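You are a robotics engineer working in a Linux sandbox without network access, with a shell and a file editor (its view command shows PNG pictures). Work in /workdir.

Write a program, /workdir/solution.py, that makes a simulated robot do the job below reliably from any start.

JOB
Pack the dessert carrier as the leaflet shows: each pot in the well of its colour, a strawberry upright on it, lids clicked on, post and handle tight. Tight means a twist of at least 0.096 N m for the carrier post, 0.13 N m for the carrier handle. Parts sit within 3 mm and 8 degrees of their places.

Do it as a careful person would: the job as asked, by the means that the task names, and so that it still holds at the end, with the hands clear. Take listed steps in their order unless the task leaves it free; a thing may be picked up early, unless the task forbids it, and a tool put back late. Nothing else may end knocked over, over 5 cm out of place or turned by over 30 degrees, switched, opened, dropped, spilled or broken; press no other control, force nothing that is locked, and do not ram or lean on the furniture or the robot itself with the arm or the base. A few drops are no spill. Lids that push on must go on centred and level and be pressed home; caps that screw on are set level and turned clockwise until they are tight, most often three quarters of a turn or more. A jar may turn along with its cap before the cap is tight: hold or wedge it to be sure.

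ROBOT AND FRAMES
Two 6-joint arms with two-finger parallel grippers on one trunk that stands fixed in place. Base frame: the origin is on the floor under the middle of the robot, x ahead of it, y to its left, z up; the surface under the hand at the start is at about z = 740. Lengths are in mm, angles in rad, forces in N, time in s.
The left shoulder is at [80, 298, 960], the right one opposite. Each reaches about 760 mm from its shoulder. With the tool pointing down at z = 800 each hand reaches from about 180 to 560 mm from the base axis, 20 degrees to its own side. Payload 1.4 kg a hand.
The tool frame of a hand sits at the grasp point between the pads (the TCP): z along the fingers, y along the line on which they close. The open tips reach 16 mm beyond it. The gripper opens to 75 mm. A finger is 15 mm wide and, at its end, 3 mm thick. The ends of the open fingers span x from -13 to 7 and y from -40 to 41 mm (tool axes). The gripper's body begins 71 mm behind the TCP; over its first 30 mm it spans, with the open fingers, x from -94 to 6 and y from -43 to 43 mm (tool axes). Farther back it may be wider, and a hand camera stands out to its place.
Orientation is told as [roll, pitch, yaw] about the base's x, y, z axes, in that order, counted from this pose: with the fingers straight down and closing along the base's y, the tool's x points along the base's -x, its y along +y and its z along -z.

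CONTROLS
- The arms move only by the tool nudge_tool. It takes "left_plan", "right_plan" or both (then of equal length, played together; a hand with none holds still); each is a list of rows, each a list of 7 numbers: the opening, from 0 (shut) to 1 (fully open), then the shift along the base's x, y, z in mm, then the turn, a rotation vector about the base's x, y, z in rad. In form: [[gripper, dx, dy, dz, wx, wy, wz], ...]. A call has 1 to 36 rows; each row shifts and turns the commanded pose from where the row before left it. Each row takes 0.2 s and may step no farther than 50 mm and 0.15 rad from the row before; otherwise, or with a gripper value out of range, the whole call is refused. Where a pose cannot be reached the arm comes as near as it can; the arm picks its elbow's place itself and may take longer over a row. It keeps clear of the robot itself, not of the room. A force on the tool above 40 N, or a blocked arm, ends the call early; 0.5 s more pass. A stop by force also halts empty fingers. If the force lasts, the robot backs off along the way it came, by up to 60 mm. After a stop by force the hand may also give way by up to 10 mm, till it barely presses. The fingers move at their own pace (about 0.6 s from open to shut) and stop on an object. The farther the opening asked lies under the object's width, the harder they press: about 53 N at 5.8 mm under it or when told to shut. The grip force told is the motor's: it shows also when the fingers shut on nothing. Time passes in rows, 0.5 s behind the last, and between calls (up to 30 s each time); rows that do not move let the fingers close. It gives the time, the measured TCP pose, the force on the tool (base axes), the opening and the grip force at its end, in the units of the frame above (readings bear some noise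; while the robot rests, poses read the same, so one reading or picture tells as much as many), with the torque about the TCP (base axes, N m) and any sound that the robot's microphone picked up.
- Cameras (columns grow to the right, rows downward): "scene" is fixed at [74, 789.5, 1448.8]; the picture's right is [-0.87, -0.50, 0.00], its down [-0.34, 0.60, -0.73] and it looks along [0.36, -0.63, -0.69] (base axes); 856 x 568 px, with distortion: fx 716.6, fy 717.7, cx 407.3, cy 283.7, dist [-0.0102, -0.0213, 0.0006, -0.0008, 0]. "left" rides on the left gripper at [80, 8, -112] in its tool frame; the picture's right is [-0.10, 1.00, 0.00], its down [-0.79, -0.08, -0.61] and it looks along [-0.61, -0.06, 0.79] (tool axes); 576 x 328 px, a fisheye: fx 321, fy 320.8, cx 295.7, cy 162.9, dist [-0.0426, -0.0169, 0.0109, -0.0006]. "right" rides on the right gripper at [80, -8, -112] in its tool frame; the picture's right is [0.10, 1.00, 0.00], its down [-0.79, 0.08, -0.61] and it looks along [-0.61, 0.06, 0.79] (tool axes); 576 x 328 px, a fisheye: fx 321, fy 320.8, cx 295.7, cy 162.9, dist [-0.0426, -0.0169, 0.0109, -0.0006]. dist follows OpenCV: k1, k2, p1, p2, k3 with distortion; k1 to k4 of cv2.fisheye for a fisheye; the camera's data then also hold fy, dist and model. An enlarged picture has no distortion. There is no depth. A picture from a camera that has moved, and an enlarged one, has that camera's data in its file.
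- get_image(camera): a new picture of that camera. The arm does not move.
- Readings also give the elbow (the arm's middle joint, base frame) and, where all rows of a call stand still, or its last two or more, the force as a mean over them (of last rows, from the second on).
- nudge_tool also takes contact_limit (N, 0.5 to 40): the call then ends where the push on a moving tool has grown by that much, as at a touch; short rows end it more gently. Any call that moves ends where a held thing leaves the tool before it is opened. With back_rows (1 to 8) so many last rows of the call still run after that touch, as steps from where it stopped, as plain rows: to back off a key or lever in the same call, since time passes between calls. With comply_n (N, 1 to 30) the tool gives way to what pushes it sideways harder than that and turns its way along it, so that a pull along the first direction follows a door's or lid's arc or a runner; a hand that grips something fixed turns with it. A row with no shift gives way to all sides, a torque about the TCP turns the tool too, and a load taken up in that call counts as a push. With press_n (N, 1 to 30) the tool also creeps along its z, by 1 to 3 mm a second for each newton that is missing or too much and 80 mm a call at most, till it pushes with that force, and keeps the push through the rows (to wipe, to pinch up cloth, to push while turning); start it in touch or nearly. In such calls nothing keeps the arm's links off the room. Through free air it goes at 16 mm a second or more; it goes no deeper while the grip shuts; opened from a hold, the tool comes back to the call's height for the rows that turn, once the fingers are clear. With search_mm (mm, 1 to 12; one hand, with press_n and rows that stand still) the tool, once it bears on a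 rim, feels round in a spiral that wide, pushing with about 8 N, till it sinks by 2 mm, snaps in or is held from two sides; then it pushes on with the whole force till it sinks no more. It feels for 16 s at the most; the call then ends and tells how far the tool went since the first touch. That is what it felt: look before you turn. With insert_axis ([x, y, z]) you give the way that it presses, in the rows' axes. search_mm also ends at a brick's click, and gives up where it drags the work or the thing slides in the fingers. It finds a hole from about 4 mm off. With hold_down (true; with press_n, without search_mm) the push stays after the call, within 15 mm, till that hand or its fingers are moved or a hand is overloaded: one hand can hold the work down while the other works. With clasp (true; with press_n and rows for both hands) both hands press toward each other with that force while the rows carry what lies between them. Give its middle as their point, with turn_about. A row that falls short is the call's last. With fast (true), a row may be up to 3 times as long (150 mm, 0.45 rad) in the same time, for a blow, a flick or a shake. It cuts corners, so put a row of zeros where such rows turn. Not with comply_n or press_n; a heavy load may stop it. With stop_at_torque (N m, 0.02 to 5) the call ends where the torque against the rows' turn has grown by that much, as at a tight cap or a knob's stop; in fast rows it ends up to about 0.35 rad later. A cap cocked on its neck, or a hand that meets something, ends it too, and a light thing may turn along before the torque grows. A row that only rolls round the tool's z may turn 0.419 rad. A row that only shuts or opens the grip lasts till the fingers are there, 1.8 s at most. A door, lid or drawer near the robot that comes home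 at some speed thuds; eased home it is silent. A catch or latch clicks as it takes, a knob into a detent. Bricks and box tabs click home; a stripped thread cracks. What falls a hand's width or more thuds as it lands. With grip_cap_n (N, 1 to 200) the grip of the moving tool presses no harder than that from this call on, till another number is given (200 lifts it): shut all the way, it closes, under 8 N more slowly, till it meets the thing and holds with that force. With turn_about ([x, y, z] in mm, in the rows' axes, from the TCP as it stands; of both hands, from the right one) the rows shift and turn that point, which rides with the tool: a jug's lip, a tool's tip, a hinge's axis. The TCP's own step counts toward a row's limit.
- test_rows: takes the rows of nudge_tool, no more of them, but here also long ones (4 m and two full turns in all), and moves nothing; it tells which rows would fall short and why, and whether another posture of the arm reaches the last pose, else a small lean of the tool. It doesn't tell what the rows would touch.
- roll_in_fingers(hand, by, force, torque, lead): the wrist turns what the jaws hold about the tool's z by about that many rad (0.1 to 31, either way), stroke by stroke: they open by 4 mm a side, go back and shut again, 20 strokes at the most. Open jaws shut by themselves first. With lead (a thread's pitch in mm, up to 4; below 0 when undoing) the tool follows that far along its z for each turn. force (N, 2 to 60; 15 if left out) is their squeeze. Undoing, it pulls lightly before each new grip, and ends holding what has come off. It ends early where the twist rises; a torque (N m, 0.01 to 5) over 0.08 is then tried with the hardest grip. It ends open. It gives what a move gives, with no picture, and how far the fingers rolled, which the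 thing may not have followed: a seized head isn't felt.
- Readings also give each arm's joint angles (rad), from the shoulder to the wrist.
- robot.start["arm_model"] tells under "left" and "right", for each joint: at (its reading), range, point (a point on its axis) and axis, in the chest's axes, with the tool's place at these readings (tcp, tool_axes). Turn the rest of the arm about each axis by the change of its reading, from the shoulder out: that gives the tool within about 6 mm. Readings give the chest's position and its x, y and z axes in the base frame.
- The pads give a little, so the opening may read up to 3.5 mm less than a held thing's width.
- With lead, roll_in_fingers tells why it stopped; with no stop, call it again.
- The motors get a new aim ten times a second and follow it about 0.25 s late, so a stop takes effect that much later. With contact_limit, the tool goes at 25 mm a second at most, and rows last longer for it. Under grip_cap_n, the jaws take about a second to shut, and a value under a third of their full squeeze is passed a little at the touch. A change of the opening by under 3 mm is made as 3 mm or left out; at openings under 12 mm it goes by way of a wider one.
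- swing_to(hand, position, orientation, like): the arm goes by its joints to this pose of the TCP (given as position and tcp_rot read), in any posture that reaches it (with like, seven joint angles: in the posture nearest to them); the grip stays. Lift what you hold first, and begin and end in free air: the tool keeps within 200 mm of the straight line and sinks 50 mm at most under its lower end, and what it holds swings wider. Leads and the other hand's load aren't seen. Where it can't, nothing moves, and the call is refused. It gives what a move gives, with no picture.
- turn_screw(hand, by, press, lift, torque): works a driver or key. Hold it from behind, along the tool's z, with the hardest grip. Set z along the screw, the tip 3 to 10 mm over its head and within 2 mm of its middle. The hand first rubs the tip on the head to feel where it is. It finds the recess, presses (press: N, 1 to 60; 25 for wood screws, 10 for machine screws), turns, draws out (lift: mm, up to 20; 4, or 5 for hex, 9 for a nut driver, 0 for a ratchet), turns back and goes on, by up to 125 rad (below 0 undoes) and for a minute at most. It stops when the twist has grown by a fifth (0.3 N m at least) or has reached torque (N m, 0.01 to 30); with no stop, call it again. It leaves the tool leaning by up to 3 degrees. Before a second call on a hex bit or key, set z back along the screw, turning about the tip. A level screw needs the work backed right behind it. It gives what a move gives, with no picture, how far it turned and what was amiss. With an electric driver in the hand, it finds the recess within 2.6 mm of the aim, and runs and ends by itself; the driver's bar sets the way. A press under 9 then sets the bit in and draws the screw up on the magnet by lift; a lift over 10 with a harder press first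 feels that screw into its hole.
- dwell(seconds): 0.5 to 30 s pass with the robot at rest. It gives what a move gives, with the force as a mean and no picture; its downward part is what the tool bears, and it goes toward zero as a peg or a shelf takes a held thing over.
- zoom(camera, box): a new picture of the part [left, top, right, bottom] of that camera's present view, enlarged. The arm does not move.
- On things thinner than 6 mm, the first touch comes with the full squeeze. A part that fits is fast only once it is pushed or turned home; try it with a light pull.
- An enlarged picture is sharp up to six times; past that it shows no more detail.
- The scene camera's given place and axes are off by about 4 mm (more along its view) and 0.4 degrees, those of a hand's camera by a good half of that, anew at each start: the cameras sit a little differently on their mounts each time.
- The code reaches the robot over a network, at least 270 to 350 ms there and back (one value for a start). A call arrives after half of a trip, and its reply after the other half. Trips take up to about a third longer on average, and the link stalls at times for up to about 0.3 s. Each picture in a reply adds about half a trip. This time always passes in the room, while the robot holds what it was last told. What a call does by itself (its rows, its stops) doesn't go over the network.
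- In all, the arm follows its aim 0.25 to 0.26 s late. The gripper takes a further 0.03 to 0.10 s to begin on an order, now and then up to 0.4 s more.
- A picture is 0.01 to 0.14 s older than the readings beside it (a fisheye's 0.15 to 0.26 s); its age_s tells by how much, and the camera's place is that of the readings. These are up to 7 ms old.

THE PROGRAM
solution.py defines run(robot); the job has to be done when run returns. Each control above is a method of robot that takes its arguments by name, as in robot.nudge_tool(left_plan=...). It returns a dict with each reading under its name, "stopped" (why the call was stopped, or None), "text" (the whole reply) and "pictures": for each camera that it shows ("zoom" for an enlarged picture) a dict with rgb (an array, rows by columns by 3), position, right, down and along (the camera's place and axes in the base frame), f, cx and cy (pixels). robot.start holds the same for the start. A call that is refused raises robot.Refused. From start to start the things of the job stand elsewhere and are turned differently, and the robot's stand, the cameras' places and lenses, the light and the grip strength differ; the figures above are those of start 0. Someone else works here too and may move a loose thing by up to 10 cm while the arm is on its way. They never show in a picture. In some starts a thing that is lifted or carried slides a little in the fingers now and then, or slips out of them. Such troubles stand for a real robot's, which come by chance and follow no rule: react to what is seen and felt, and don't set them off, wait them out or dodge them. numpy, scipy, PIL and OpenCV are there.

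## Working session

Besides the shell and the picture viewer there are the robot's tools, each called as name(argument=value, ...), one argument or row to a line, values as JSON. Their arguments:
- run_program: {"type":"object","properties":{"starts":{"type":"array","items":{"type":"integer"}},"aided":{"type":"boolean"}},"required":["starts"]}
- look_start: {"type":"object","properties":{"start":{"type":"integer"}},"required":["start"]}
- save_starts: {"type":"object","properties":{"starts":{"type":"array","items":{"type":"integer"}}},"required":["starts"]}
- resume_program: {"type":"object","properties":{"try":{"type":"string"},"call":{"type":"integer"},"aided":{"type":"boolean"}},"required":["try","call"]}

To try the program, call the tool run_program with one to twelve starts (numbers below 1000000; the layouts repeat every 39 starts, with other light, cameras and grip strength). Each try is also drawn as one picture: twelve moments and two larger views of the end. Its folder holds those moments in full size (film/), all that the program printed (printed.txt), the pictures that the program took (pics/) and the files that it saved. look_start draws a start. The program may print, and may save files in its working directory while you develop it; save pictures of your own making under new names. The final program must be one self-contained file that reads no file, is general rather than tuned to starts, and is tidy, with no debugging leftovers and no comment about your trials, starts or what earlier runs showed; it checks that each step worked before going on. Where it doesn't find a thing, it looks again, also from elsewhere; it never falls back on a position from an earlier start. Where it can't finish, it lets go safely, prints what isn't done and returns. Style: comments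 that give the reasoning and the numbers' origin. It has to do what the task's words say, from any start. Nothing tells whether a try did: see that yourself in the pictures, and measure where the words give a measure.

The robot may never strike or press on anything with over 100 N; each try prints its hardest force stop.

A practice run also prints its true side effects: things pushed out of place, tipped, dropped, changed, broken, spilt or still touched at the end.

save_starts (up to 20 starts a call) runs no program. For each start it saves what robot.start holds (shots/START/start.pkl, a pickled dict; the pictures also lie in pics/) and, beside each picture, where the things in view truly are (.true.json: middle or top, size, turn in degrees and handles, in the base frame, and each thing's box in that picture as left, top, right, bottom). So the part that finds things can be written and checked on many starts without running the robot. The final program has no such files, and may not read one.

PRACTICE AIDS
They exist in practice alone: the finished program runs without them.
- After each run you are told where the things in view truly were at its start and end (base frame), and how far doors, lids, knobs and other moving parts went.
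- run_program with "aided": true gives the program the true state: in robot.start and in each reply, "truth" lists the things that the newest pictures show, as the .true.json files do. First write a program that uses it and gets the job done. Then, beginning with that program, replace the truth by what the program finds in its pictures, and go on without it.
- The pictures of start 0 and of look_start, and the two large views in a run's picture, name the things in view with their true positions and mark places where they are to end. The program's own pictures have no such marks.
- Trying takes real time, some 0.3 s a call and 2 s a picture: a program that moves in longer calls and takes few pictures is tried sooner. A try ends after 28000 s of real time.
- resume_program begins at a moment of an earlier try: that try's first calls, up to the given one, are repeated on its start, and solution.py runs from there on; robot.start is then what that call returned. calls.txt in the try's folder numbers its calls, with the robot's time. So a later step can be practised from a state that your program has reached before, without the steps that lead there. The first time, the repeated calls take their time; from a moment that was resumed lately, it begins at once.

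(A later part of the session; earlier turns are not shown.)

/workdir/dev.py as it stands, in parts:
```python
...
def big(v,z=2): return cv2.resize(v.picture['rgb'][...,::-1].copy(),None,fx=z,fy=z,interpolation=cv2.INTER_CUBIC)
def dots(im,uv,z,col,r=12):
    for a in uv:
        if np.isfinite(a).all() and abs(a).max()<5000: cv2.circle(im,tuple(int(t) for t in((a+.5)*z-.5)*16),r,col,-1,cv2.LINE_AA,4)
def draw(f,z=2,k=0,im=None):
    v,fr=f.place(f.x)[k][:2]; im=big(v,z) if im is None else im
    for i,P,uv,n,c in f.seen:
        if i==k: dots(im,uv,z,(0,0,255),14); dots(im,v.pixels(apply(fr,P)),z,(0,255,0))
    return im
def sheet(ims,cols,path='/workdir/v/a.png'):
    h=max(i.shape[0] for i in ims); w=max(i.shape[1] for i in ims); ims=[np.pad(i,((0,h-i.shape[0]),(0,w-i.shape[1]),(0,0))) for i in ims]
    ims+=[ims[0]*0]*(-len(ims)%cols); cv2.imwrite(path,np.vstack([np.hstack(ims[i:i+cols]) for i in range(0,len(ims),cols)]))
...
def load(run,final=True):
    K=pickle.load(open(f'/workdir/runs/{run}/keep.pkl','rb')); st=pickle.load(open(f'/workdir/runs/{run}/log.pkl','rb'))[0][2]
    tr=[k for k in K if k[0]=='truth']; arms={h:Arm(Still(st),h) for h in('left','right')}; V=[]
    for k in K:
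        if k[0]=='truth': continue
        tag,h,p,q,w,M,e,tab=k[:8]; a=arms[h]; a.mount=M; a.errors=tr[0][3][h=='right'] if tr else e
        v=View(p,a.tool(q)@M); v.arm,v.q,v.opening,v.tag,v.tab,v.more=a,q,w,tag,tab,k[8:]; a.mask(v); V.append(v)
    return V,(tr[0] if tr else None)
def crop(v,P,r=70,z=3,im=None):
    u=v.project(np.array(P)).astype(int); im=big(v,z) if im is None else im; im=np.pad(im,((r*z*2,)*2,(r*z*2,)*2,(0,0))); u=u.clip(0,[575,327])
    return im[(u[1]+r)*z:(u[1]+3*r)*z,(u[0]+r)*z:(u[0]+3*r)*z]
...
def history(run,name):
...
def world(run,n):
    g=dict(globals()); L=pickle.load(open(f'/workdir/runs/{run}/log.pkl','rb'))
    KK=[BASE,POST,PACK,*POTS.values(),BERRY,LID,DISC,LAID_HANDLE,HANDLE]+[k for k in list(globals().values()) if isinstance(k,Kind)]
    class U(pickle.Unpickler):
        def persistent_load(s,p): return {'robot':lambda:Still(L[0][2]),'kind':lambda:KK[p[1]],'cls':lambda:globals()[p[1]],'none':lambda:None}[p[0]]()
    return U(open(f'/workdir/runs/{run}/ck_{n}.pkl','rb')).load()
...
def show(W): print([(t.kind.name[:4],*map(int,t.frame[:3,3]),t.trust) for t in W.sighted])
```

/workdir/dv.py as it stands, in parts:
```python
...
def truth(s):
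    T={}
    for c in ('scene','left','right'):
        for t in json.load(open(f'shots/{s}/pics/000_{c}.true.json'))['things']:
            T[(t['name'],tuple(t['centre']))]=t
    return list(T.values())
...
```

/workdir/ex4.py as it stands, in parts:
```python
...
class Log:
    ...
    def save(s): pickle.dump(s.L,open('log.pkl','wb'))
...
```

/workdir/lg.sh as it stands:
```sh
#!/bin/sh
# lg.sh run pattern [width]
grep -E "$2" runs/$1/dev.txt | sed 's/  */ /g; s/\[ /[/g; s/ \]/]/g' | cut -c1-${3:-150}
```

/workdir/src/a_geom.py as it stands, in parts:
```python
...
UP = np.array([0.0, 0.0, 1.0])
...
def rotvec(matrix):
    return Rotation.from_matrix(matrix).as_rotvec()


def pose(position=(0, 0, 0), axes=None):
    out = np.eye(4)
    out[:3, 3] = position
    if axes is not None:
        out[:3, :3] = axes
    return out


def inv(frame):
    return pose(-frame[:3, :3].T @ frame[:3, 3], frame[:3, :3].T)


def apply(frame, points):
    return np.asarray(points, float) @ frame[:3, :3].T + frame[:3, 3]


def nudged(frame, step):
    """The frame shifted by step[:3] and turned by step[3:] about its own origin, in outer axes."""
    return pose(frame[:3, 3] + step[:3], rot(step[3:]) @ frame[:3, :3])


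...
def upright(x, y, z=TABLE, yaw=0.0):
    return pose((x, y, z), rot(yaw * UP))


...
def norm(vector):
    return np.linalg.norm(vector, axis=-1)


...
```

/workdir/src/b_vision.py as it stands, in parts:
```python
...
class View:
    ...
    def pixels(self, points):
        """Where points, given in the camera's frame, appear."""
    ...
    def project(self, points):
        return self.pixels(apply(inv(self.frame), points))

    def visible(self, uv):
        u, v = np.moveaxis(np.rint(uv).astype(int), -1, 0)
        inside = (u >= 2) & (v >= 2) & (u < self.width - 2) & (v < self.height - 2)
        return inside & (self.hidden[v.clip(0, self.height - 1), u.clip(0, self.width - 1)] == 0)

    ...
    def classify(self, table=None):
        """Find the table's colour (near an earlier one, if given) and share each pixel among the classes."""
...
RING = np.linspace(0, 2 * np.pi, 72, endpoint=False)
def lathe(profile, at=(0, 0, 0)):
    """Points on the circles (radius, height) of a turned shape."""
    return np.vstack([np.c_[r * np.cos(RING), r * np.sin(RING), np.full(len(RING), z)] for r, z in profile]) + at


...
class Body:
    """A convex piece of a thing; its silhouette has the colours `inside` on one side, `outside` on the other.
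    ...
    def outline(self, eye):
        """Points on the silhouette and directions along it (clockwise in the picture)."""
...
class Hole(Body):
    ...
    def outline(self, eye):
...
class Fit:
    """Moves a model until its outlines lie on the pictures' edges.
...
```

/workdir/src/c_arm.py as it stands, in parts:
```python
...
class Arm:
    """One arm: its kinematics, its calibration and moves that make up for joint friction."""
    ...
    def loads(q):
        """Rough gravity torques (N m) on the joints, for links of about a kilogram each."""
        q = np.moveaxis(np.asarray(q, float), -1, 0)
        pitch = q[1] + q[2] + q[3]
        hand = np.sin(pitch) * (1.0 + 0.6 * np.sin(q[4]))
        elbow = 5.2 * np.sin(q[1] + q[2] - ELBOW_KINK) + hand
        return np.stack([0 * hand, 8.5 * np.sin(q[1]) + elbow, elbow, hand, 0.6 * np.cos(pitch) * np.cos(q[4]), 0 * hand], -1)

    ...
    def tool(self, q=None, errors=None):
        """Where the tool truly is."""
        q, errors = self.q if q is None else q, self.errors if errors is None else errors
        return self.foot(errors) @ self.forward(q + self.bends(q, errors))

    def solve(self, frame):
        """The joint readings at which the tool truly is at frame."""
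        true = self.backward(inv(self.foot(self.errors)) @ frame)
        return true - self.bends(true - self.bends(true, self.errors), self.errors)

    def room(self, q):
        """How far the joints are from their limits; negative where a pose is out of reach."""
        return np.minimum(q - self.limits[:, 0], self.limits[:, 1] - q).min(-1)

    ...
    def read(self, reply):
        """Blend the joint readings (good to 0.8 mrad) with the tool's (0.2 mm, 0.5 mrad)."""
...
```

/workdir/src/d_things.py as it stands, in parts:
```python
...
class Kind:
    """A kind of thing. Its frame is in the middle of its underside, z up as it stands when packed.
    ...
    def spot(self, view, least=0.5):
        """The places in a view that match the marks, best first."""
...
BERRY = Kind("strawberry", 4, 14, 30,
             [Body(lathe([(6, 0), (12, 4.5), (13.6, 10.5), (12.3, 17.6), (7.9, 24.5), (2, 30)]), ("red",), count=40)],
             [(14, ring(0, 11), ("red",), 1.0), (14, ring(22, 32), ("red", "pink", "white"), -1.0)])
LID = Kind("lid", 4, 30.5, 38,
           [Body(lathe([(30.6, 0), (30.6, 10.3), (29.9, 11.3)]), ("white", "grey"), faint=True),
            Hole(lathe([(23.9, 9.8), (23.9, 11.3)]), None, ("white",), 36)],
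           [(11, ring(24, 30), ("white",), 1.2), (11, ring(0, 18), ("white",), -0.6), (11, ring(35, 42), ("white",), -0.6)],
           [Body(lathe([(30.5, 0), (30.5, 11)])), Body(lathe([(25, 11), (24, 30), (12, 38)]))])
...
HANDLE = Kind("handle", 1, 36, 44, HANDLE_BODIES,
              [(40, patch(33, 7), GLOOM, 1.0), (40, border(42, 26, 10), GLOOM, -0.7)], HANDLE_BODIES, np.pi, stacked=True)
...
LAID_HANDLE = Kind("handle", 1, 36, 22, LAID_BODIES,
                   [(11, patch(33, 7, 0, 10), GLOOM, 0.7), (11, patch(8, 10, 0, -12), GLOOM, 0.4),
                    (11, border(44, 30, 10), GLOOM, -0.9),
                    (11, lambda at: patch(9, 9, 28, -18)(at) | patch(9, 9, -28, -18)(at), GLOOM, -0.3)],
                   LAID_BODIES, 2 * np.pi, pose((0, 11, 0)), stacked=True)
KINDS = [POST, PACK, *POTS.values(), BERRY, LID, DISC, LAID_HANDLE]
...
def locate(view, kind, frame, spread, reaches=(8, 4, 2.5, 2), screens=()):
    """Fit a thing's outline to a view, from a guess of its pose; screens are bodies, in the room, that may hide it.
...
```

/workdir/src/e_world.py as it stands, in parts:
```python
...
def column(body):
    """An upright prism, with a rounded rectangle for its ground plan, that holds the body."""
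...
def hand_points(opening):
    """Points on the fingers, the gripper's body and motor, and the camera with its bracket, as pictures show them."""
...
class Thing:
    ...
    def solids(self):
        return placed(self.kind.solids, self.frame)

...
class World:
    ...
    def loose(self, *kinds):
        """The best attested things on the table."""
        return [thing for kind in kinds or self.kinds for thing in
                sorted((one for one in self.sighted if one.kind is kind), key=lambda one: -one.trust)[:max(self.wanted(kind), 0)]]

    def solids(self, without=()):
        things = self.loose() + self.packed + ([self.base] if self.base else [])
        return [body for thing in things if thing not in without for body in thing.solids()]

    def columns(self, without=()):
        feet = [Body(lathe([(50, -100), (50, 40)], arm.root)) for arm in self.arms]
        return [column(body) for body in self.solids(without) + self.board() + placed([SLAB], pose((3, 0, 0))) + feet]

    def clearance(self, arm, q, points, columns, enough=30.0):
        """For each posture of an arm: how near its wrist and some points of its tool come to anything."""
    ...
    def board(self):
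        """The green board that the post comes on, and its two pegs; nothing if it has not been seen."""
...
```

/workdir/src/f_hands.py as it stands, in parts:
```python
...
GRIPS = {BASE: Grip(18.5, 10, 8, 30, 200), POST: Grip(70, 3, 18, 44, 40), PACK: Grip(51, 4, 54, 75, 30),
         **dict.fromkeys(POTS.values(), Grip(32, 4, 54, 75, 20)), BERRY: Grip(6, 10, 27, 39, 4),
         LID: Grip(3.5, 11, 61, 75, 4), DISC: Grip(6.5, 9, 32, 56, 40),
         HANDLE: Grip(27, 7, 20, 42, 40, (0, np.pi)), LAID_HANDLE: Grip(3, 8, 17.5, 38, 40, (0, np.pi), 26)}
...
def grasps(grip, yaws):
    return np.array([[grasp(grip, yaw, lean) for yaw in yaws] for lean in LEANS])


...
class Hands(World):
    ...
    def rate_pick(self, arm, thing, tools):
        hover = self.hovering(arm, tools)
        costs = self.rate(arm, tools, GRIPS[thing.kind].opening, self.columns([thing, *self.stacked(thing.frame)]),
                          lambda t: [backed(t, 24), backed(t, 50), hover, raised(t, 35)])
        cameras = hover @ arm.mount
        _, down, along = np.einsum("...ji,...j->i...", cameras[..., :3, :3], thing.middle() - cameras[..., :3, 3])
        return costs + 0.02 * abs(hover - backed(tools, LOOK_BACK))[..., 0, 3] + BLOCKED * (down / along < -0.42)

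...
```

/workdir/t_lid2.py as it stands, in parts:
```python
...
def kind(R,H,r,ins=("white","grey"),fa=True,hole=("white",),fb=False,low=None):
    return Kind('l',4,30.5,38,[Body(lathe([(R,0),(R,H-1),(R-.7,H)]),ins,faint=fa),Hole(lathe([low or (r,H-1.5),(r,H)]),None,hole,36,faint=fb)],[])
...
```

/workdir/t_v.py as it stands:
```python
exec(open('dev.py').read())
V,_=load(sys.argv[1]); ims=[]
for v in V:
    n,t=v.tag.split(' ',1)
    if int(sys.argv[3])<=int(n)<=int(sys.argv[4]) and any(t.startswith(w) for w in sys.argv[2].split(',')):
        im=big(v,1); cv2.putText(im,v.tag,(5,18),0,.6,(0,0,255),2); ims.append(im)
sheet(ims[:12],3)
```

View /workdir/v/a.png

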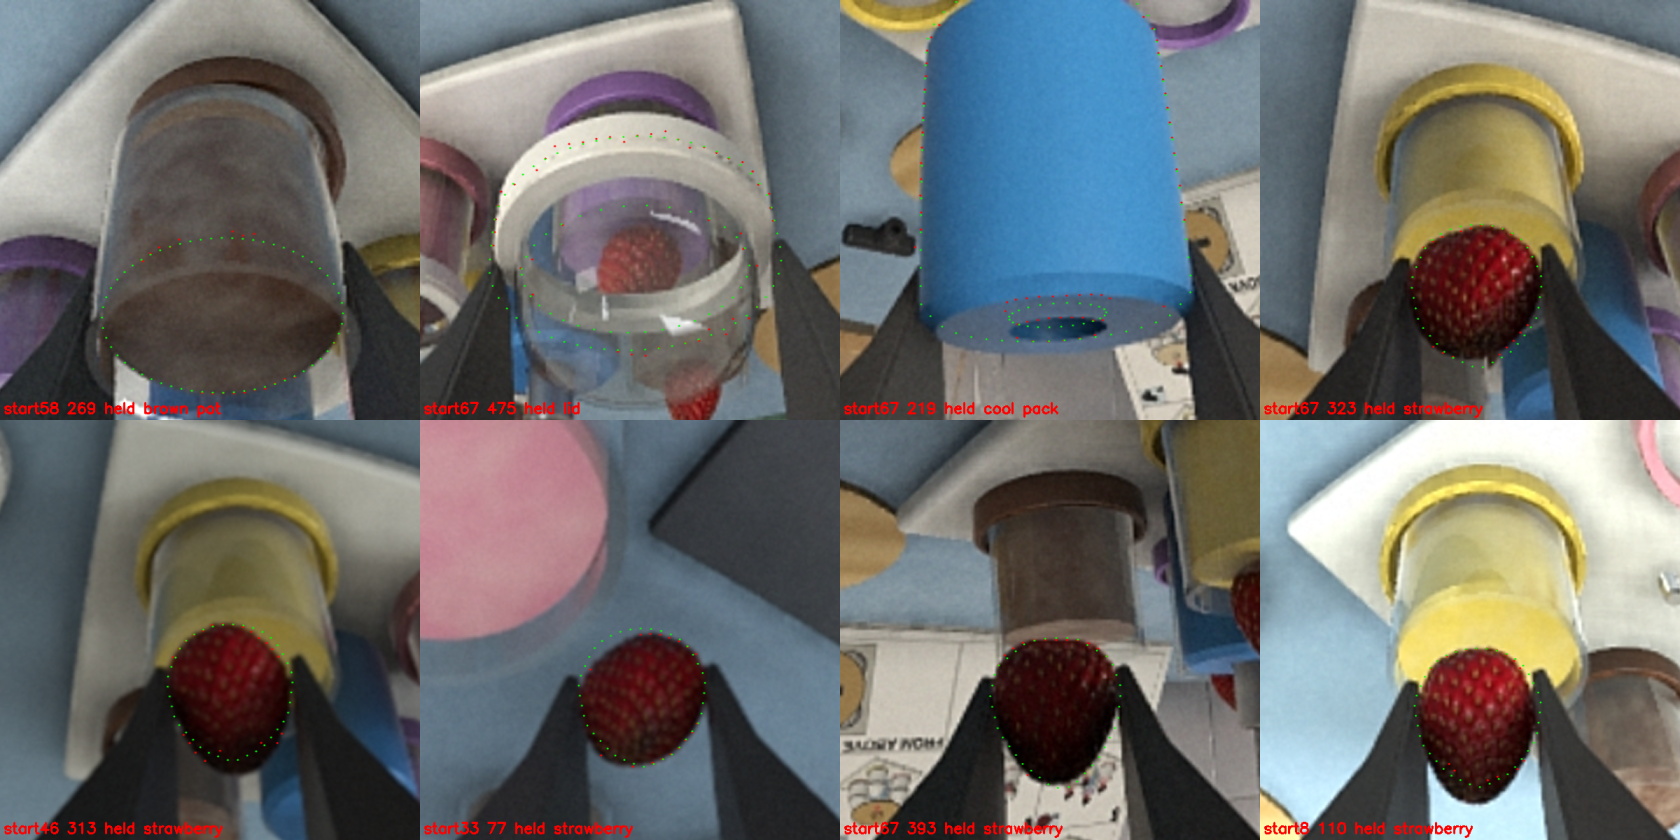

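```bash
cd /workdir && ls runs | tail -12; ./lg.sh 016_start8 'grip lid|held lid|STOPPED|SOUND|travel right' 110 | awk '$1>=142 && $1<=175'; echo; for r in runs/017* runs/018*; do echo $r; ./lg.sh ${r#runs/} 'grip lid|held lid|STOPPED|SOUND' 110 | head -8; done; grep -B6 "left the tool" runs/011_start2/dev.txt | cut -c1-150 | head -12
```

```text
016_start10
016_start12
016_start23
016_start33
016_start8
017_start8
018_start8
019_start40
019_start43
019_start46
019_start58
019_start67
143 travel right 0 -4.0 [359.9 -221.91 828.15]
152 grip lid 58.1 3.4 -0.5 [-0.49 -0.25 -0.92 0.02 0.02 -0.05]
153 travel right 865 2.3 [345.88 -135.97 875.47]
154 STOPPED nudge_tool stopped in row 6 (right hand): the held thing left the tool; the commanded pose is now 
156 travel right 0 -4.0 [253.07 -405.47 1020.]
172 travel right 0 -4.0 [250. -300. 1020.]
174 travel right 0 -4.0 [206.34 -436.33 1020.]

runs/017_start8
runs/018_start8
11 grip lid 56.4 8.7 -1.0 [-0.7 -1.13 0.27 -0.12 0.23 -0.19]
14 held lid 0.69 57 [-0.56 0.12 -0.51 -0.02 -0.62 0.01] [0.51 0.31 1.06 0.53 0.89 0.57]
103 held lid 0.68 56 [-1.14 0.07 -1.36 0.01 -0.56 -0.] [0.53 0.32 1.06 0.53 0.85 0.57]
120 SOUND snap
133 grip lid 58.2 4.3 -1.7 [-1.24 -0.83 -0.44 0.02 0.01 -0.1]
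136 held lid 0.64 54 [-0.67 0.33 0.07 -0.09 0.2 0.03] [0.47 0.3 0.99 0.52 0.8 0.57]
163 SOUND snap
134 turn7 1410 [ 2.33 -2.39 -4.19 -0.35 -0.13  0.25] lag [-1.56 29.38 -2.9  10.78  6.04 13.21] F [-0.5 -0.8  1.9] T [ 0.04 -0.01  0.02] 17.0 16.3
135 turn7 1440 [ 1.43 -2.75 -4.61 -0.31 -0.21  0.55] lag [ -1.97  38.21 -20.7   21.62   5.21  17.36] F [-2.  -1.7  0.6] T [ 0.07 -0.01  0.1 ] 17.0 15.
139 base 0.87 183 [ 0.06  0.26  0.88 -0.03 -0.02  0.  ] [0.25 0.25 0.39 0.27 0.26 0.2 ]
142 grip post 17.0 17.5 0.2 [ 27.96   1.47 102.05]
143 turn8 1470 [ 1.51 -0.72 -3.38 -0.02 -0.3   0.73] lag [  1.13 -17.6   12.69 -10.74   8.68  19.5 ] F [3.4 1.7 1.6] T [-0.02  0.13  0.16] 16.8 17.6
144 turn8 1500 [ 3.69  1.08 -3.39  0.24 -0.51  0.43] lag [ -3.08 -21.56  19.38  -5.49  10.72  14.03] F [ 2.1  2.2 -0.6] T [0.02 0.07 0.1 ] 16.6 17.9
145 STOPPED nudge_tool stopped in row 6 (right hand): the held thing left the tool; the commanded pose is now the measured one
146 turn8 1530 [14.63  5.28 -2.93  0.86 -2.26  0.91] lag [ -0.32   1.43  -0.11   3.94  -2.87 -10.97] F [1.9 0.2 1.2] T [0.   0.06 0.01] 3.4 25.6
147 STOPPED nudge_tool stopped in row 5 (right hand): the held thing left the tool; the commanded pose is now the measured one
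--
149 turn8 1590 [18.41 -4.42 -3.91 -0.15 -2.83 -0.57] lag [  6.93  41.1  -22.31  59.58 -16.19  10.01] F [ 0.1 -2.3  1.8] T [0.04 0.06 0.03] 0.0 46.1
150 turn8 1620 [ 13.76 -12.21  -4.28  -1.46  -1.83  -0.7 ] lag [  9.71  33.25  -7.63  24.45 -26.73   6.83] F [-0.8 -3.5  1.9] T [0.06 0.02 0.04] 0.0 4
```

```bash
cd /workdir && cat > t_x.py <<'E'
exec(open('dev.py').read()); ims=[]
C=[]
for run in('019_start58','019_start46','019_start67'):
    V,_=load(run)
    for v in V:
        if 'near lid' in v.tag or 'check lid' in v.tag:
            fr=v.more[0]; e=v.frame[:3,3]-fr[:3,3]-UP*20; C.append((e[2]/norm(e),v,fr))
C.sort(key=lambda c:c[0])
for s,v,fr in C[:3]:
    im=big(v,5); T=inv(v.frame)@fr
    for b in LID.solids[1:]: dots(im,v.pixels(apply(T,b.outline(inv(T)[:3,3])[0])),5,(0,255,0))
    ims.append(crop(v,fr[:3,3]+UP*18,60,5,im)); print(v.tag,round(s,2))
sheet(ims,3)
E
python3 t_x.py
```

```text
434 near lid 0.47
458 check lid 0.55
486 near lid 0.59
```

View /workdir/v/a.png

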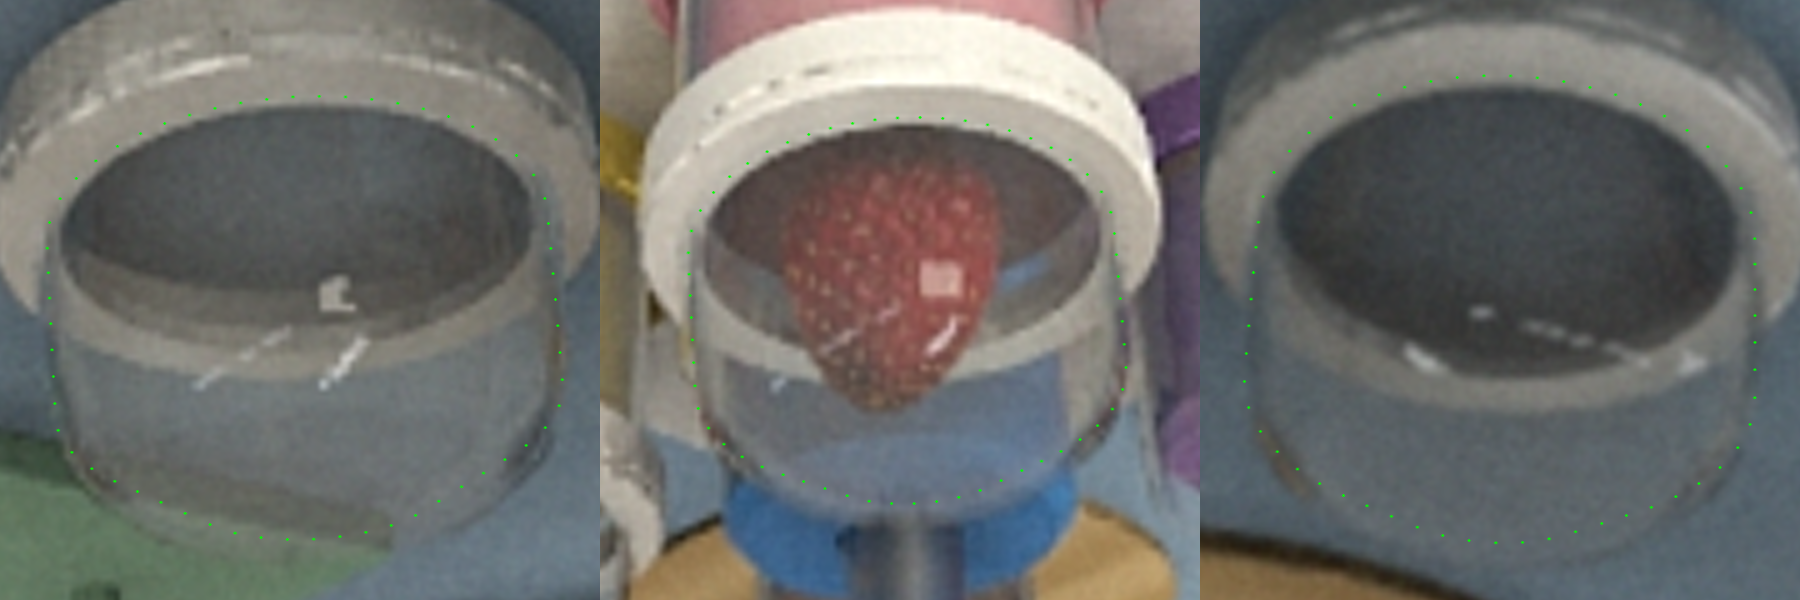

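```bash
cd /workdir && cat > t_sl2.py <<'E'
exec(open('dev.py').read())
def fit_held(view,kind,first,spread=(2.5,0.6,2.5,0.01,0.05,0.01)):
    to=inv(view.arm.mount)
    f=Fit(lambda x:[(view,to@nudged(pose(),x)@first,kind.bodies,kind.own_screens)],np.zeros(6),spread)
    f.frame=nudged(pose(),f.x)@first; return f
t0=time.time()
for run in sys.argv[1:]:
    V,_=load(run)
    for v in V:
        if ' held ' not in v.tag: continue
        K=[k for k in [*KINDS,HANDLE] if v.tag.endswith(k.name)]; hold=v.more[0]; v.classify(v.tab)
        K=max(K,key=lambda k:fit_held(v,k,hold).count)
        f0=fit_held(v,K,hold); down=v.arm.tool(v.q)[:3,:3].T@-UP; down[1]=0
        F=[(fit_held(v,K,nudged(pose(),np.r_[down*d,0,a,0])@hold),d,a) for d in(0,4,8,12) for a in(0,-.14,.14,-.28,.28)]
        f,d,a=max(F,key=lambda f:f[0].count)
        if f.count>f0.count*1.25 or f0.support<.45:
            ch=f.frame@inv(hold); print(run,v.tag,f'{f0.support:.2f}->{f.support:.2f}',f0.count,f.count,d,a,ch[:3,3].round(1),np.degrees(rotvec(ch[:3,:3])).round(1),down.round(2))
print(time.time()-t0)
E
python3 t_sl2.py 019_start58 019_start67 019_start43 019_start46 016_start8 016_start33 016_start10 016_start23 016_start12
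```

```text
019_start58 269 held brown pot 0.33->0.65 15 31 0 0.14 [-2.4 -0.  -1.6] [-0.   8.4  0. ] [0.26 0.   0.97]
019_start58 320 held strawberry 0.52->0.77 13 20 0 -0.28 [2.2 0.2 1.2] [ -0.  -15.1   0. ] [0.26 0.   0.97]
019_start58 343 held strawberry 0.52->0.86 14 25 4 -0.28 [-0.7 -0.1  4.3] [  0.  -16.2   0. ] [-0.18  0.    0.98]
019_start58 370 held strawberry 0.48->0.76 13 22 8 0 [-4.8  0.2  6.6] [-0.1 -1.  -0. ] [-0.33  0.    0.94]
019_start67 323 held strawberry 0.46->0.62 13 18 8 -0.28 [-0.6 -0.   6.3] [ -0.  -17.1   0. ] [0.25 0.   0.97]
019_start67 346 held strawberry 0.57->0.73 13 19 4 0 [-1.3  0.   2.9] [-0.  -0.8  0. ] [0.27 0.   0.96]
019_start67 367 held strawberry 0.56->0.79 15 22 8 -0.28 [-0.4  0.2  5.8] [ -0.1 -17.4   0. ] [0.4  0.   0.92]
019_start67 393 held strawberry 0.40->0.46 10 12 0 0.14 [-0.4  0.  -0.2] [-0.   8.1  0. ] [0.78 0.   0.63]
019_start67 475 held lid 0.13->0.70 11 62 8 -0.14 [ 2.4 -0.1  7. ] [-0.  -3.9  0. ] [0.4  0.   0.92]
019_start46 313 held strawberry 0.33->0.43 9 12 4 0.14 [-1.8  0.1  2.6] [-0.   7.4  0. ] [0.26 0.   0.96]
016_start8 110 held strawberry 0.52->0.70 12 16 4 -0.14 [-0.2 -0.1  3.1] [ 0.  -8.3 -0. ] [0.25 0.   0.97]
016_start33 77 held strawberry 0.37->0.59 10 17 4 -0.14 [-1.   0.   2.9] [-0.  -8.5  0. ] [0.26 0.   0.96]
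43.649325132369995
```

```bash
cd /workdir && cat > t_x.py <<'E'
exec(open('dev.py').read()); import dv
W=world('019_start46',529); show(W)
print([ (t['name'],t['centre'],t['size']) for t in dv.truth(7) if 'berry'==t['name'][-5:] or 'board' in t['name']])
print([column(b)[::2] for b in W.board()])
th=W.loose(LAID_HANDLE)[0]; print(th.frame)
sh=grasps(GRIPS[LAID_HANDLE],GRIPS[LAID_HANDLE].yaws)
for a in W.arms:
    T=th.frame@sh; q=a.solve(T); print(a.name,'room',a.room(q).T,'clear',W.clearance(a,q,hand_points(38),W.columns([th])).T,W.rate_pick(a,th,T).T,sep='\n')
V,_=load('019_start46'); ims=[crop(v,th.frame[:3,3],70,3) for v in V if 'survey' in v.tag and v.visible(v.project(th.frame[:3,3])) and norm(v.frame[:3,3]-th.frame[:3,3])<450]
sheet(ims[:4],4)
E
python3 t_x.py
```

```text
[('hand', 483, -370, 748, 1.0)]
[('small strawberry', [337.0, 533.0, 755.0], [27.0, 28.0, 30.0]), ('small strawberry', [227.0, 372.0, 755.0], [27.0, 28.0, 30.0]), ('small strawberry', [581.0, 155.0, 755.0], [27.0, 28.0, 30.0]), ('small strawberry', [290.0, 172.0, 755.0], [27.0, 28.0, 30.0])]
[(array([ 423.17, -327.46]), array([33.92, 98.92]), np.float64(748.0)), (array([ 497.71, -335.75]), array([0.01, 0.01]), np.float64(762.0)), (array([ 348.63, -319.18]), array([0.01, 0.01]), np.float64(762.0))]
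[[  -0.9     0.44   -0.    483.78]
 [  -0.44   -0.9     0.   -370.53]
 [   0.      0.      1.    748.04]
 [   0.      0.      0.      1.  ]]
left
room
[[-0.32 -0.32 -0.32 -0.32 -0.32 -0.32 -0.32 -0.32 -0.32 -0.32 -0.32 -0.32]
 [-0.32 -0.32 -0.32 -0.32 -0.32 -0.32 -0.32 -0.32 -0.32 -0.32 -0.32 -0.32]]
clear
[[ 11.99  -0.38 -10.22 -15.37 -17.53 -16.43 -11.12  -1.29   7.99  18.39  23.9  -16.6 ]
 [ 10.81  -2.17 -11.75 -16.29 -17.64 -15.67  -9.78  -0.11   8.37  17.38  21.21 -23.99]]
[[200.   200.   200.   100.   100.   100.   100.   100.52 100.84 101.1  101.28 101.55]
 [200.   200.   200.   100.   100.   100.   100.   100.52 100.84 101.1  101.28 101.55]]
right
room
[[-0.34 -0.37 -0.42 -0.46 -0.51 -0.57 -0.64 -0.71 -0.76 -0.8  -0.84 -0.9 ]
 [-0.3  -0.3   0.4   0.63  0.83  1.04  1.16  1.06  0.98  0.91  0.86  0.79]]
clear
[[  9.11   9.11   9.11   9.11   9.11   9.11   9.11   9.11   8.54   9.67  12.48 -19.56]
 [  5.1   -3.86  -2.06  -1.91  -1.79  -1.4   -1.28  -1.83  -1.91  -1.76  -1.54 -31.67]]
[[100.   100.   100.   100.   100.   100.   100.   100.52 100.84 101.1  101.28 101.55]
 [100.   100.   100.24 100.04 100.04 100.05 100.05 100.57 100.88 101.13 101.31 101.57]]
```

View /workdir/v/a.png

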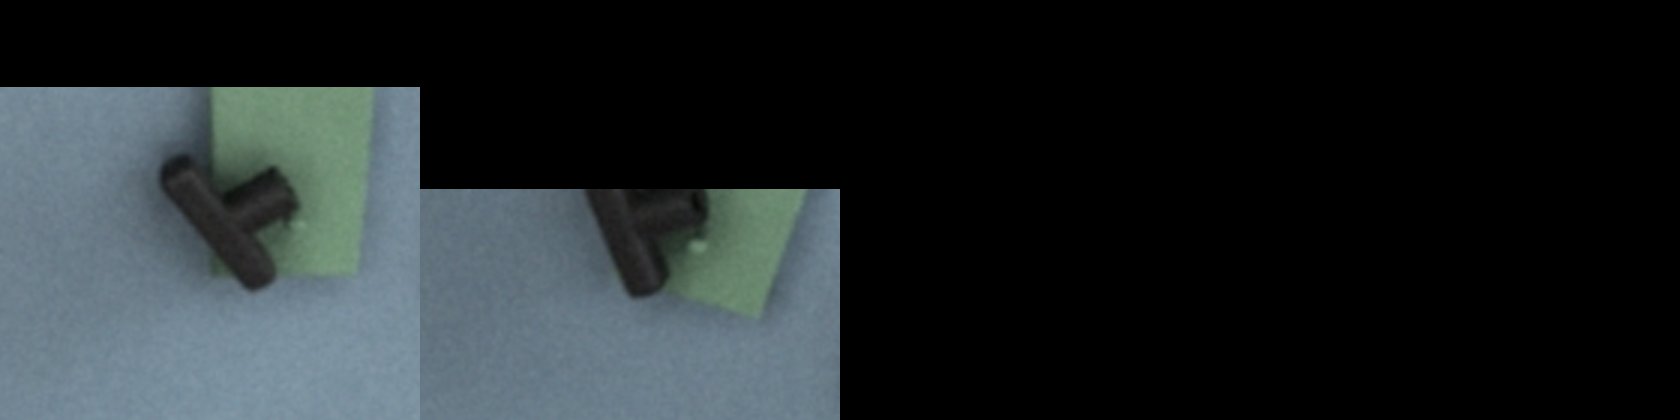

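```bash
cd /workdir && ls runs | grep -E "start5$"; cat > t_x.py <<'E'
exec(open('dev.py').read()); import dv
print([t for t in dv.truth(5) if t['tilt']])
P=np.array([299,314,750.]); ims=[]
for run in sorted(glob.glob('runs/*_start5'))[-2:]:
  V,_=load(run[5:])
  for v in V:
    if v.visible(v.project(P)) and norm(v.frame[:3,3]-P)<460: ims.append(crop(v,P,30,5)); print(run,v.tag,(v.frame[:3,3]-P).round())
sheet(ims[:10],5)
E
python3 t_x.py
```

```text
009_start5
[{'name': 'small strawberry', 'centre': [299.0, 314.0, 750.0], 'size': [27.0, 28.0, 30.0], 'yaw': -93.0, 'tilt': 121, 'foot_top_z': [727.0, 774.0], 'box': [620, 163, 631, 176]}]
runs/009_start5 survey [-131.   78.  381.]
runs/009_start5 survey [-100.  -16.  383.]
runs/009_start5 strawberry fluff pot[np.float64(249.56921733284196), np.float64(121.23000788666721)] [-153. -178.  197.]
```

View /workdir/v/a.png

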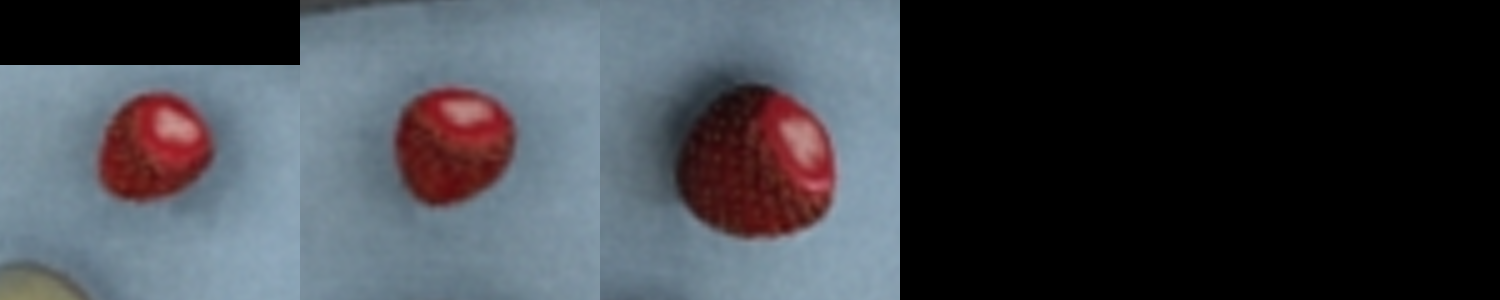

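```bash
cd /workdir && cat > t_bp.py <<'E'
exec(open('dev.py').read())
D=[]
for run in ('019_start58','019_start67','019_start46','016_start8','016_start33'):
    V,_=load(run)
    for v in V:
        t=v.tag.split(' ',1)[1]
        if t in('near strawberry','check strawberry','held strawberry'):
            v.classify(v.tab); v.classes={k:v.classes[k] for k in('red','black')}; D.append((v,v.more[0] if t[0]!='h' else v.arm.tool(v.q)@v.more[0],t))
Z=np.array([0,3,7,12,18,24,28,30.]); R=np.array([10,12.5,13.6,13.5,12,8.3,4.5,1.])
def stats(prof,show=False):
    K=Kind('b',1,14,30,[Body(lathe(prof),('red',),count=40)],None); F=[locate(v,K,fr,(3,1.0,.005,0)) for v,fr,t in D]
    print(np.array(prof).T.round(1).tolist(),{t:np.percentile([f.support for f,d in zip(F,D) if d[2]==t],[0,20,50]).round(2).tolist() for t in set(d[2] for d in D)}); return F
stats([(6, 0), (12, 4.5), (13.6, 10.5), (12.3, 17.6), (7.9, 24.5), (2, 30)])
for it in range(4):
    F=stats(list(zip(R,Z))); A=[];b=[]
    for f,(v,fr,t) in zip(F,D):
        T=inv(v.frame)@f.frame
        for i,P,uv,n,c in f.seen:
            m=((v.pixels(apply(T,P))-uv)*n).sum(1); rad=P*[1,1,0]/np.maximum(norm(P[:,:2]),1e-3)[:,None]
            s=((v.pixels(apply(T,P+rad))-v.pixels(apply(T,P)))*n).sum(1)
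            Wt=np.array([np.interp(P[:,2],Z,e) for e in np.eye(len(Z))]).T; w=1/(1+(m/2)**2)
            A.append(Wt*(s*w)[:,None]); b.append(-m*w)
    A=np.vstack(A); b=np.concatenate(b); R=R+np.linalg.solve(A.T@A+3*np.eye(len(Z)),A.T@b)
F=stats(list(zip(R,Z))); e=[(v.frame[2,3]-fr[2,3])/norm(v.frame[:3,3]-fr[:3,3]) for v,fr,t in D]
sheet([crop(D[k][0],F[k].frame[:3,3]+UP*14,42,3,draw(F[k],3)) for k in np.argsort(e)[:12]],6)
E
python3 t_bp.py
```

```text
[[6.0, 12.0, 13.6, 12.3, 7.9, 2.0], [0.0, 4.5, 10.5, 17.6, 24.5, 30.0]] {'check strawberry': [0.57, 0.6, 0.65], 'held strawberry': [0.39, 0.44, 0.57], 'near strawberry': [0.0, 0.5, 0.59]}
[[10.0, 12.5, 13.6, 13.5, 12.0, 8.3, 4.5, 1.0], [0.0, 3.0, 7.0, 12.0, 18.0, 24.0, 28.0, 30.0]] {'check strawberry': [0.48, 0.52, 0.61], 'held strawberry': [0.32, 0.39, 0.44], 'near strawberry': [0.0, 0.42, 0.52]}
[[9.8, 12.3, 13.5, 13.5, 11.9, 8.2, 4.3, 1.5], [0.0, 3.0, 7.0, 12.0, 18.0, 24.0, 28.0, 30.0]] {'check strawberry': [0.48, 0.56, 0.62], 'held strawberry': [0.34, 0.39, 0.5], 'near strawberry': [0.0, 0.45, 0.57]}
[[9.5, 12.2, 13.3, 13.5, 11.9, 8.2, 4.2, 2.0], [0.0, 3.0, 7.0, 12.0, 18.0, 24.0, 28.0, 30.0]] {'check strawberry': [0.5, 0.57, 0.64], 'held strawberry': [0.31, 0.43, 0.52], 'near strawberry': [0.0, 0.45, 0.57]}
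[[9.2, 12.1, 13.3, 13.5, 11.8, 8.1, 4.2, 1.9], [0.0, 3.0, 7.0, 12.0, 18.0, 24.0, 28.0, 30.0]] {'check strawberry': [0.5, 0.59, 0.66], 'held strawberry': [0.31, 0.4, 0.48], 'near strawberry': [0.0, 0.45, 0.62]}
[[9.0, 11.9, 13.2, 13.5, 11.8, 8.1, 4.1, 2.0], [0.0, 3.0, 7.0, 12.0, 18.0, 24.0, 28.0, 30.0]] {'check strawberry': [0.52, 0.6, 0.66], 'held strawberry': [0.36, 0.45, 0.52], 'near strawberry': [0.0, 0.48, 0.57]}
```

View /workdir/v/a.png

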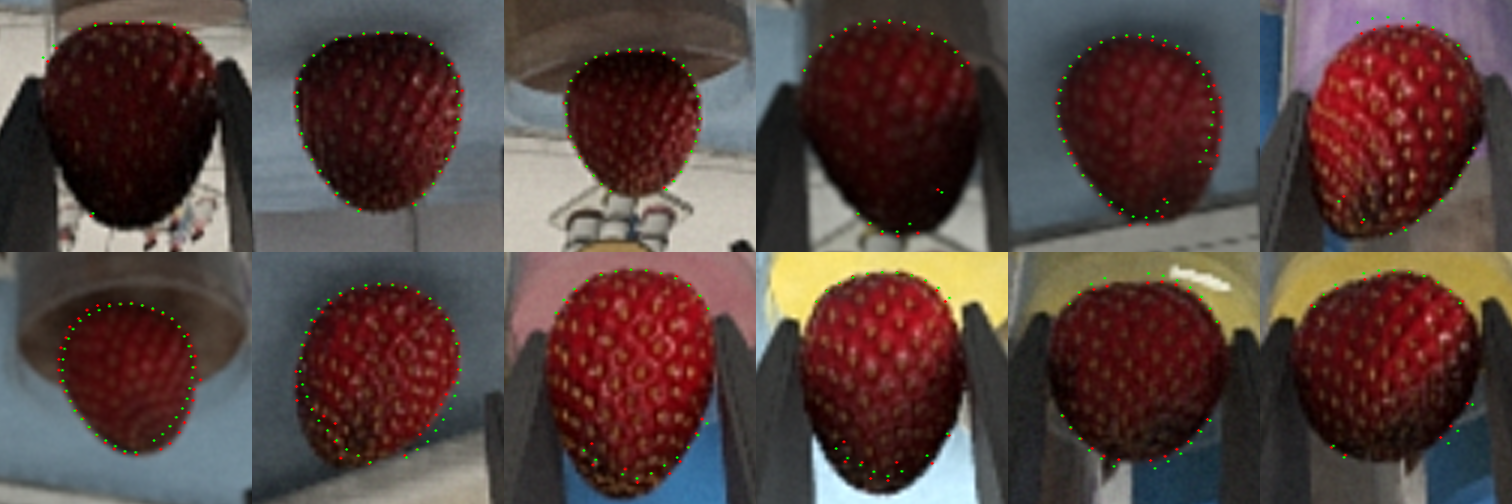

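```bash
cd /workdir && cat > t_bp2.py <<'E'
exec(open('dev.py').read()); import dv
D=[]
for run in ('019_start58','019_start67','019_start46','019_start43','016_start8','016_start33'):
    V,_=load(run); TT=[t for t in dv.truth(int(run.split('start')[1])%39) if t['name']=='small strawberry']
    for v in V:
        t=v.tag.split(' ',1)[1]
        if t in('near strawberry','hover strawberry') or t[:5]=='hover' and t[-3:] in('pot','ack'):
            v.classify(v.tab)
            for s,fr in BERRY.spot(v,.6):
                b=min(TT,key=lambda b:norm(fr[:2,3]-b['centre'][:2]))
                if norm(fr[:2,3]-b['centre'][:2])<14 and norm(fr[:3,3]-v.frame[:3,3])<260:
                    D.append([v,upright(*fr[:2,3],b['centre'][2]-15,np.radians(b['yaw']))])
            v.classes={k:v.classes[k] for k in('red','black')}
print(len(D))
Z=np.array([0,3,7,12,18,24,28,30.]); C=np.zeros((8,5)); C[:,0]=[9.5,12,13.3,13.5,12,8.3,4.5,1.5]
def pts(C):
    c,s=np.cos(RING),np.sin(RING); r=C[:,:1]+C[:,3:4]*np.cos(2*RING)+C[:,4:]*np.sin(2*RING)
    return np.stack([r*c+C[:,1:2],r*s+C[:,2:3],0*r+Z[:,None]],-1).reshape(-1,3)
for it in range(14):
    K=Kind('b',1,14,30,[Body(pts(C),('red',),count=40)],None); F=[locate(v,K,fr,(5,1.0,.005,0),(7,5,4) if it<5 else (6,3,2)) for v,fr in D]; A=[];b=[]
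    for f,(v,fr) in zip(F,D):
        T=inv(v.frame)@f.frame
        for i,P,uv,n,c in f.seen:
            if len(P)<10: continue
            u=v.pixels(apply(T,P)); m=((u-uv)*n).sum(1); Wt=np.array([np.interp(P[:,2],Z,e) for e in np.eye(len(Z))]).T
            d=P[:,:2]-Wt@C[:,1:3]; th=np.arctan2(d[:,1],d[:,0]); rad=np.c_[np.cos(th),np.sin(th),0*th]
            S=lambda e:((v.pixels(apply(T,P+e))-u)*n).sum(1); w=1/(1+(m/2.5)**2); sr=S(rad)
            J=(Wt[:,:,None]*np.c_[sr,S([1,0,0]),S([0,1,0]),sr*np.cos(2*th),sr*np.sin(2*th)][:,None]).reshape(len(P),-1)*w[:,None]
            B=np.c_[S([1,0,0]),S([0,1,0])]*w[:,None]; Pj=np.eye(len(P))-B@np.linalg.pinv(B)
            A.append(Pj@J); b.append(Pj@(-m*w))
    A=np.vstack(A); b=np.concatenate(b); C+=np.linalg.solve(A.T@A+8*np.eye(40),A.T@b).reshape(8,5)
    p=pts(C); C[:,1:3]-=(p.max(0)+p.min(0))[:2]/2
    if it%4==1: print(np.percentile([f.support for f in F],[0,20,50]).round(2))
print(np.c_[Z,C].round(1),np.ptp(pts(C),axis=0)); np.save('berryC.npy',C)
E
python3 t_bp2.py
```

```text
60
[0.32 0.77 0.85]
[0.12 0.74 0.9 ]
[0.08 0.75 0.9 ]
[0.1  0.76 0.88]
[[ 0.   9.  -0.8  1.9  1.3  1. ]
 [ 3.  12.2 -0.6  0.2 -0.   0.8]
 [ 7.  13.5 -0.2  0.1  0.   0.9]
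 [12.  13.4  0.4 -0.1 -0.1  0.8]
 [18.  11.6  1.3  0.1 -0.1  0.6]
 [24.   8.1  3.  -0.  -0.3  0.5]
 [28.   2.5  4.   0.3 -2.2  1.1]
 [30.   0.9  3.1  0.   0.1  0.1]] [27.72 27.31 30.  ]
```

```bash
cd /workdir && cat > t_x.py <<'E'
exec(open('dev.py').read())
W=world('019_start43',199); a=W.arms[0]
L=pickle.load(open('runs/019_start43/log.pkl','rb'))
for i in range(202,224):
    n,k,r=L[i]
    if n=='nudge_tool':
        a.read(r); print(i,len(k['left_plan']),round(k['left_plan'][0][0],2),np.array(k['left_plan'])[:,1:4].sum(0),a.tool()[:3,3],a.width,a.squeeze,a.force,a.q[2].round(2))
E
python3 t_x.py; python3 t_v.py 019_start43 "near cool,hover cool,held cool" 200 230
```

```text
203 10 1.0 [ 92.1 -17.5 -51.9] [719.92 203.44 828.72] 74.9 0.0 [-2.91  0.88  0.26] 0.92
205 7 1.0 [ 11.8   6.  -22.2] [734.63 203.04 810.2 ] 74.9 0.0 [-4.5   0.45  0.59] 0.71
206 5 1.0 [-1.8 -3.4 -3.8] [734.95 201.31 808.29] 74.9 0.1 [-3.88  0.48  0.51] 0.69
207 5 1.0 [ 5.2  2.2 19.6] [740.67 201.52 821.45] 74.9 0.1 [ 1.24 -0.24  0.18] 0.64
208 7 1.0 [ -3.1  -2.4 -16.3] [738.2  200.69 812.17] 74.9 0.0 [-3.41  0.43  0.4 ] 0.62
209 6 1.0 [0.  2.9 1.1] [736.74 201.13 812.01] 74.9 0.1 [-3.23  0.39  0.45] 0.6
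210 1 1.0 [ 8.7 -2.9 23.3] [744.32 199.63 829.47] 74.9 0.1 [-1.3 -0.3 -0.2] 0.56
211 1 0.0 [0. 0. 0.] [744.83 199.28 832.28] 0.0 30.9 [-0.63  0.19  0.36] 0.56
212 1 1.0 [0. 0. 0.] [744.8  199.27 832.12] 74.9 0.1 [ 0.45 -0.18  0.18] 0.56
213 11 1.0 [-120.3   27.8   66.4] [621.14 221.8  876.12] 74.9 0.0 [ 2.48 -0.71 -0.07] 1.0
214 7 1.0 [-2.  -6.6  1.2] [620.06 219.13 876.85] 74.9 0.0 [ 2.48 -0.43 -0.35] 1.0
216 10 1.0 [104.5 -14.9 -67.5] [719.03 206.1  828.16] 74.9 0.0 [-3.89  0.45  0.57] 0.92
218 7 1.0 [ 11.8   3.9 -21.3] [737.36 204.94 812.39] 74.9 0.0 [-4.45  0.93  0.45] 0.71
219 5 1.0 [-4.7 -2.7 -6.6] [734.52 205.   807.66] 74.9 0.1 [-3.64  0.55  0.32] 0.7
220 1 1.0 [ 8.1 -3.5 23.2] [734.89 204.76 808.96] 74.9 0.1 [0.  0.2 0.7] 0.7
221 1 0.0 [0. 0. 0.] [735.27 204.73 809.48] 53.3 26.6 [-0.73 -0.15 -0.23] 0.7
222 1 0.0 [0. 0. 0.] [735.27 204.73 809.48] 53.3 26.3 [ 1.74 -0.55  0.  ] 0.7
223 7 0.0 [ 1.5 -0.4 57.6] [729.78 204.96 831.48] 53.3 26.0 [-0.08 -0.2  -2.79] 0.63
```

```bash
cd /workdir && cat > t_x.py <<'E'
exec(open('dev.py').read())
for run,name in (('019_start43','left'),('019_start67','left')):
    a,H=history(run,name)
    for j,(i,rows,q,w,F,T) in enumerate(H):
        if q[2]<0.85: print(i,q[1:3],'moved',((q-H[j-1][2])[1:4]*1e3).round(),'cmd',((rows[-1]-H[j-1][1][-1])[1:4]*1e3).round(),'lag',((rows[-1]-q)[1:4]*1e3).round())
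W=world('019_start43',199); print(W.arms[0].lag_model*1e3, Arm.loads(np.array([0,1.3,.6,.5,1.57,0])))
E
python3 t_x.py
```

```text
32 [0.78 0.74] moved [ 804. -953.   18.] cmd [ 803. -935.   27.] lag [14. -2.  1.]
205 [1.27 0.71] moved [ 136. -206.   82.] cmd [ 141. -216.  111.] lag [16.  4. -1.]
206 [1.28 0.69] moved [ 13. -21.  12.] cmd [ 6. -1.  3.] lag [  9.  24. -10.]
207 [1.29 0.64] moved [  3. -47.  24.] cmd [-21. -21.  17.] lag [-15.  51. -16.]
208 [1.31 0.62] moved [ 21. -19.  18.] cmd [ 45. -47.  34.] lag [ 9. 23. -0.]
209 [1.32 0.6 ] moved [  8. -24.  30.] cmd [  5. -20.  22.] lag [ 6. 28. -9.]
210 [1.31 0.56] moved [ -5. -35.   2.] cmd [-18. -24.  -6.] lag [ -7.  39. -17.]
211 [1.31 0.56] moved [ -0. -10.   8.] cmd [0. 0. 0.] lag [ -7.  48. -25.]
212 [1.31 0.56] moved [ 0.  0. -0.] cmd [0. 0. 0.] lag [ -8.  48. -25.]
218 [1.27 0.71] moved [ 138. -209.   63.] cmd [ 138. -211.  102.] lag [18. -4. 11.]
219 [1.28 0.7 ] moved [ 6. -4. 15.] cmd [ 2.  9. 10.] lag [14.  8.  6.]
220 [1.28 0.7 ] moved [-1. -1.  0.] cmd [-28.  -3. -20.] lag [-13.   7. -14.]
221 [1.28 0.7 ] moved [ 1. -3.  1.] cmd [0. 0. 0.] lag [-13.   9. -15.]
222 [1.28 0.7 ] moved [0. 0. 0.] cmd [0. 0. 0.] lag [-13.   9. -15.]
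223 [1.26 0.63] moved [-20. -71. 128.] cmd [-69. -75. 120.] lag [-63.   6. -23.]
383 [1.08 0.84] moved [  2. -18.  -2.] cmd [ 38. -16. -14.] lag [-23.  22. -36.]
384 [1.08 0.83] moved [ -1. -12.  29.] cmd [  2. -17.  51.] lag [-20.  17. -15.]
385 [1.08 0.79] moved [ -0. -35.   6.] cmd [ -1. -13. -15.] lag [-21.  39. -36.]
386 [1.08 0.79] moved [-1.  0. 21.] cmd [ -0. -35.  51.] lag [-20.   3.  -6.]
387 [1.08 0.77] moved [ -1. -27.   3.] cmd [ -1.  -0. -26.] lag [-20.  30. -35.]
388 [1.15 0.74] moved [ 73. -23.  19.] cmd [108. -20.  36.] lag [ 14.  33. -18.]
389 [1.16 0.74] moved [  8. -10.   2.] cmd [ 12.  16. -25.] lag [ 18.  58. -45.]
390 [1.16 0.73] moved [ 2. -9.  4.] cmd [-40. -54.  40.] lag [-24.  13.  -9.]
391 [1.16 0.73] moved [-1.  0.  0.] cmd [0. 0. 0.] lag [-23.  13.  -9.]
392 [1.1  0.61] moved [ -58. -118.  201.] cmd [ -88. -102.  200.] lag [-52.  28. -10.]
474 [0.97 0.8 ] moved [   0. -314.  727.] cmd [  64. -331.  720.] lag [ 31. -37.   7.]
504 [0.93 0.85] moved [ -23. -166.  212.] cmd [   3. -198.  235.] lag [ 29. -35.  24.]
[[ 0.75  0.    6.47  0.  ]
 [ 1.3  -0.77  7.78  1.44]
 [ 0.41  0.03 13.21  0.24]
 [-2.13 -3.04  9.3   2.61]
 [ 1.35  1.17  9.99  1.17]
 [ 0.13  0.   12.17  0.  ]] [ 0.   14.45  6.26  1.08 -0.    0.  ]
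```

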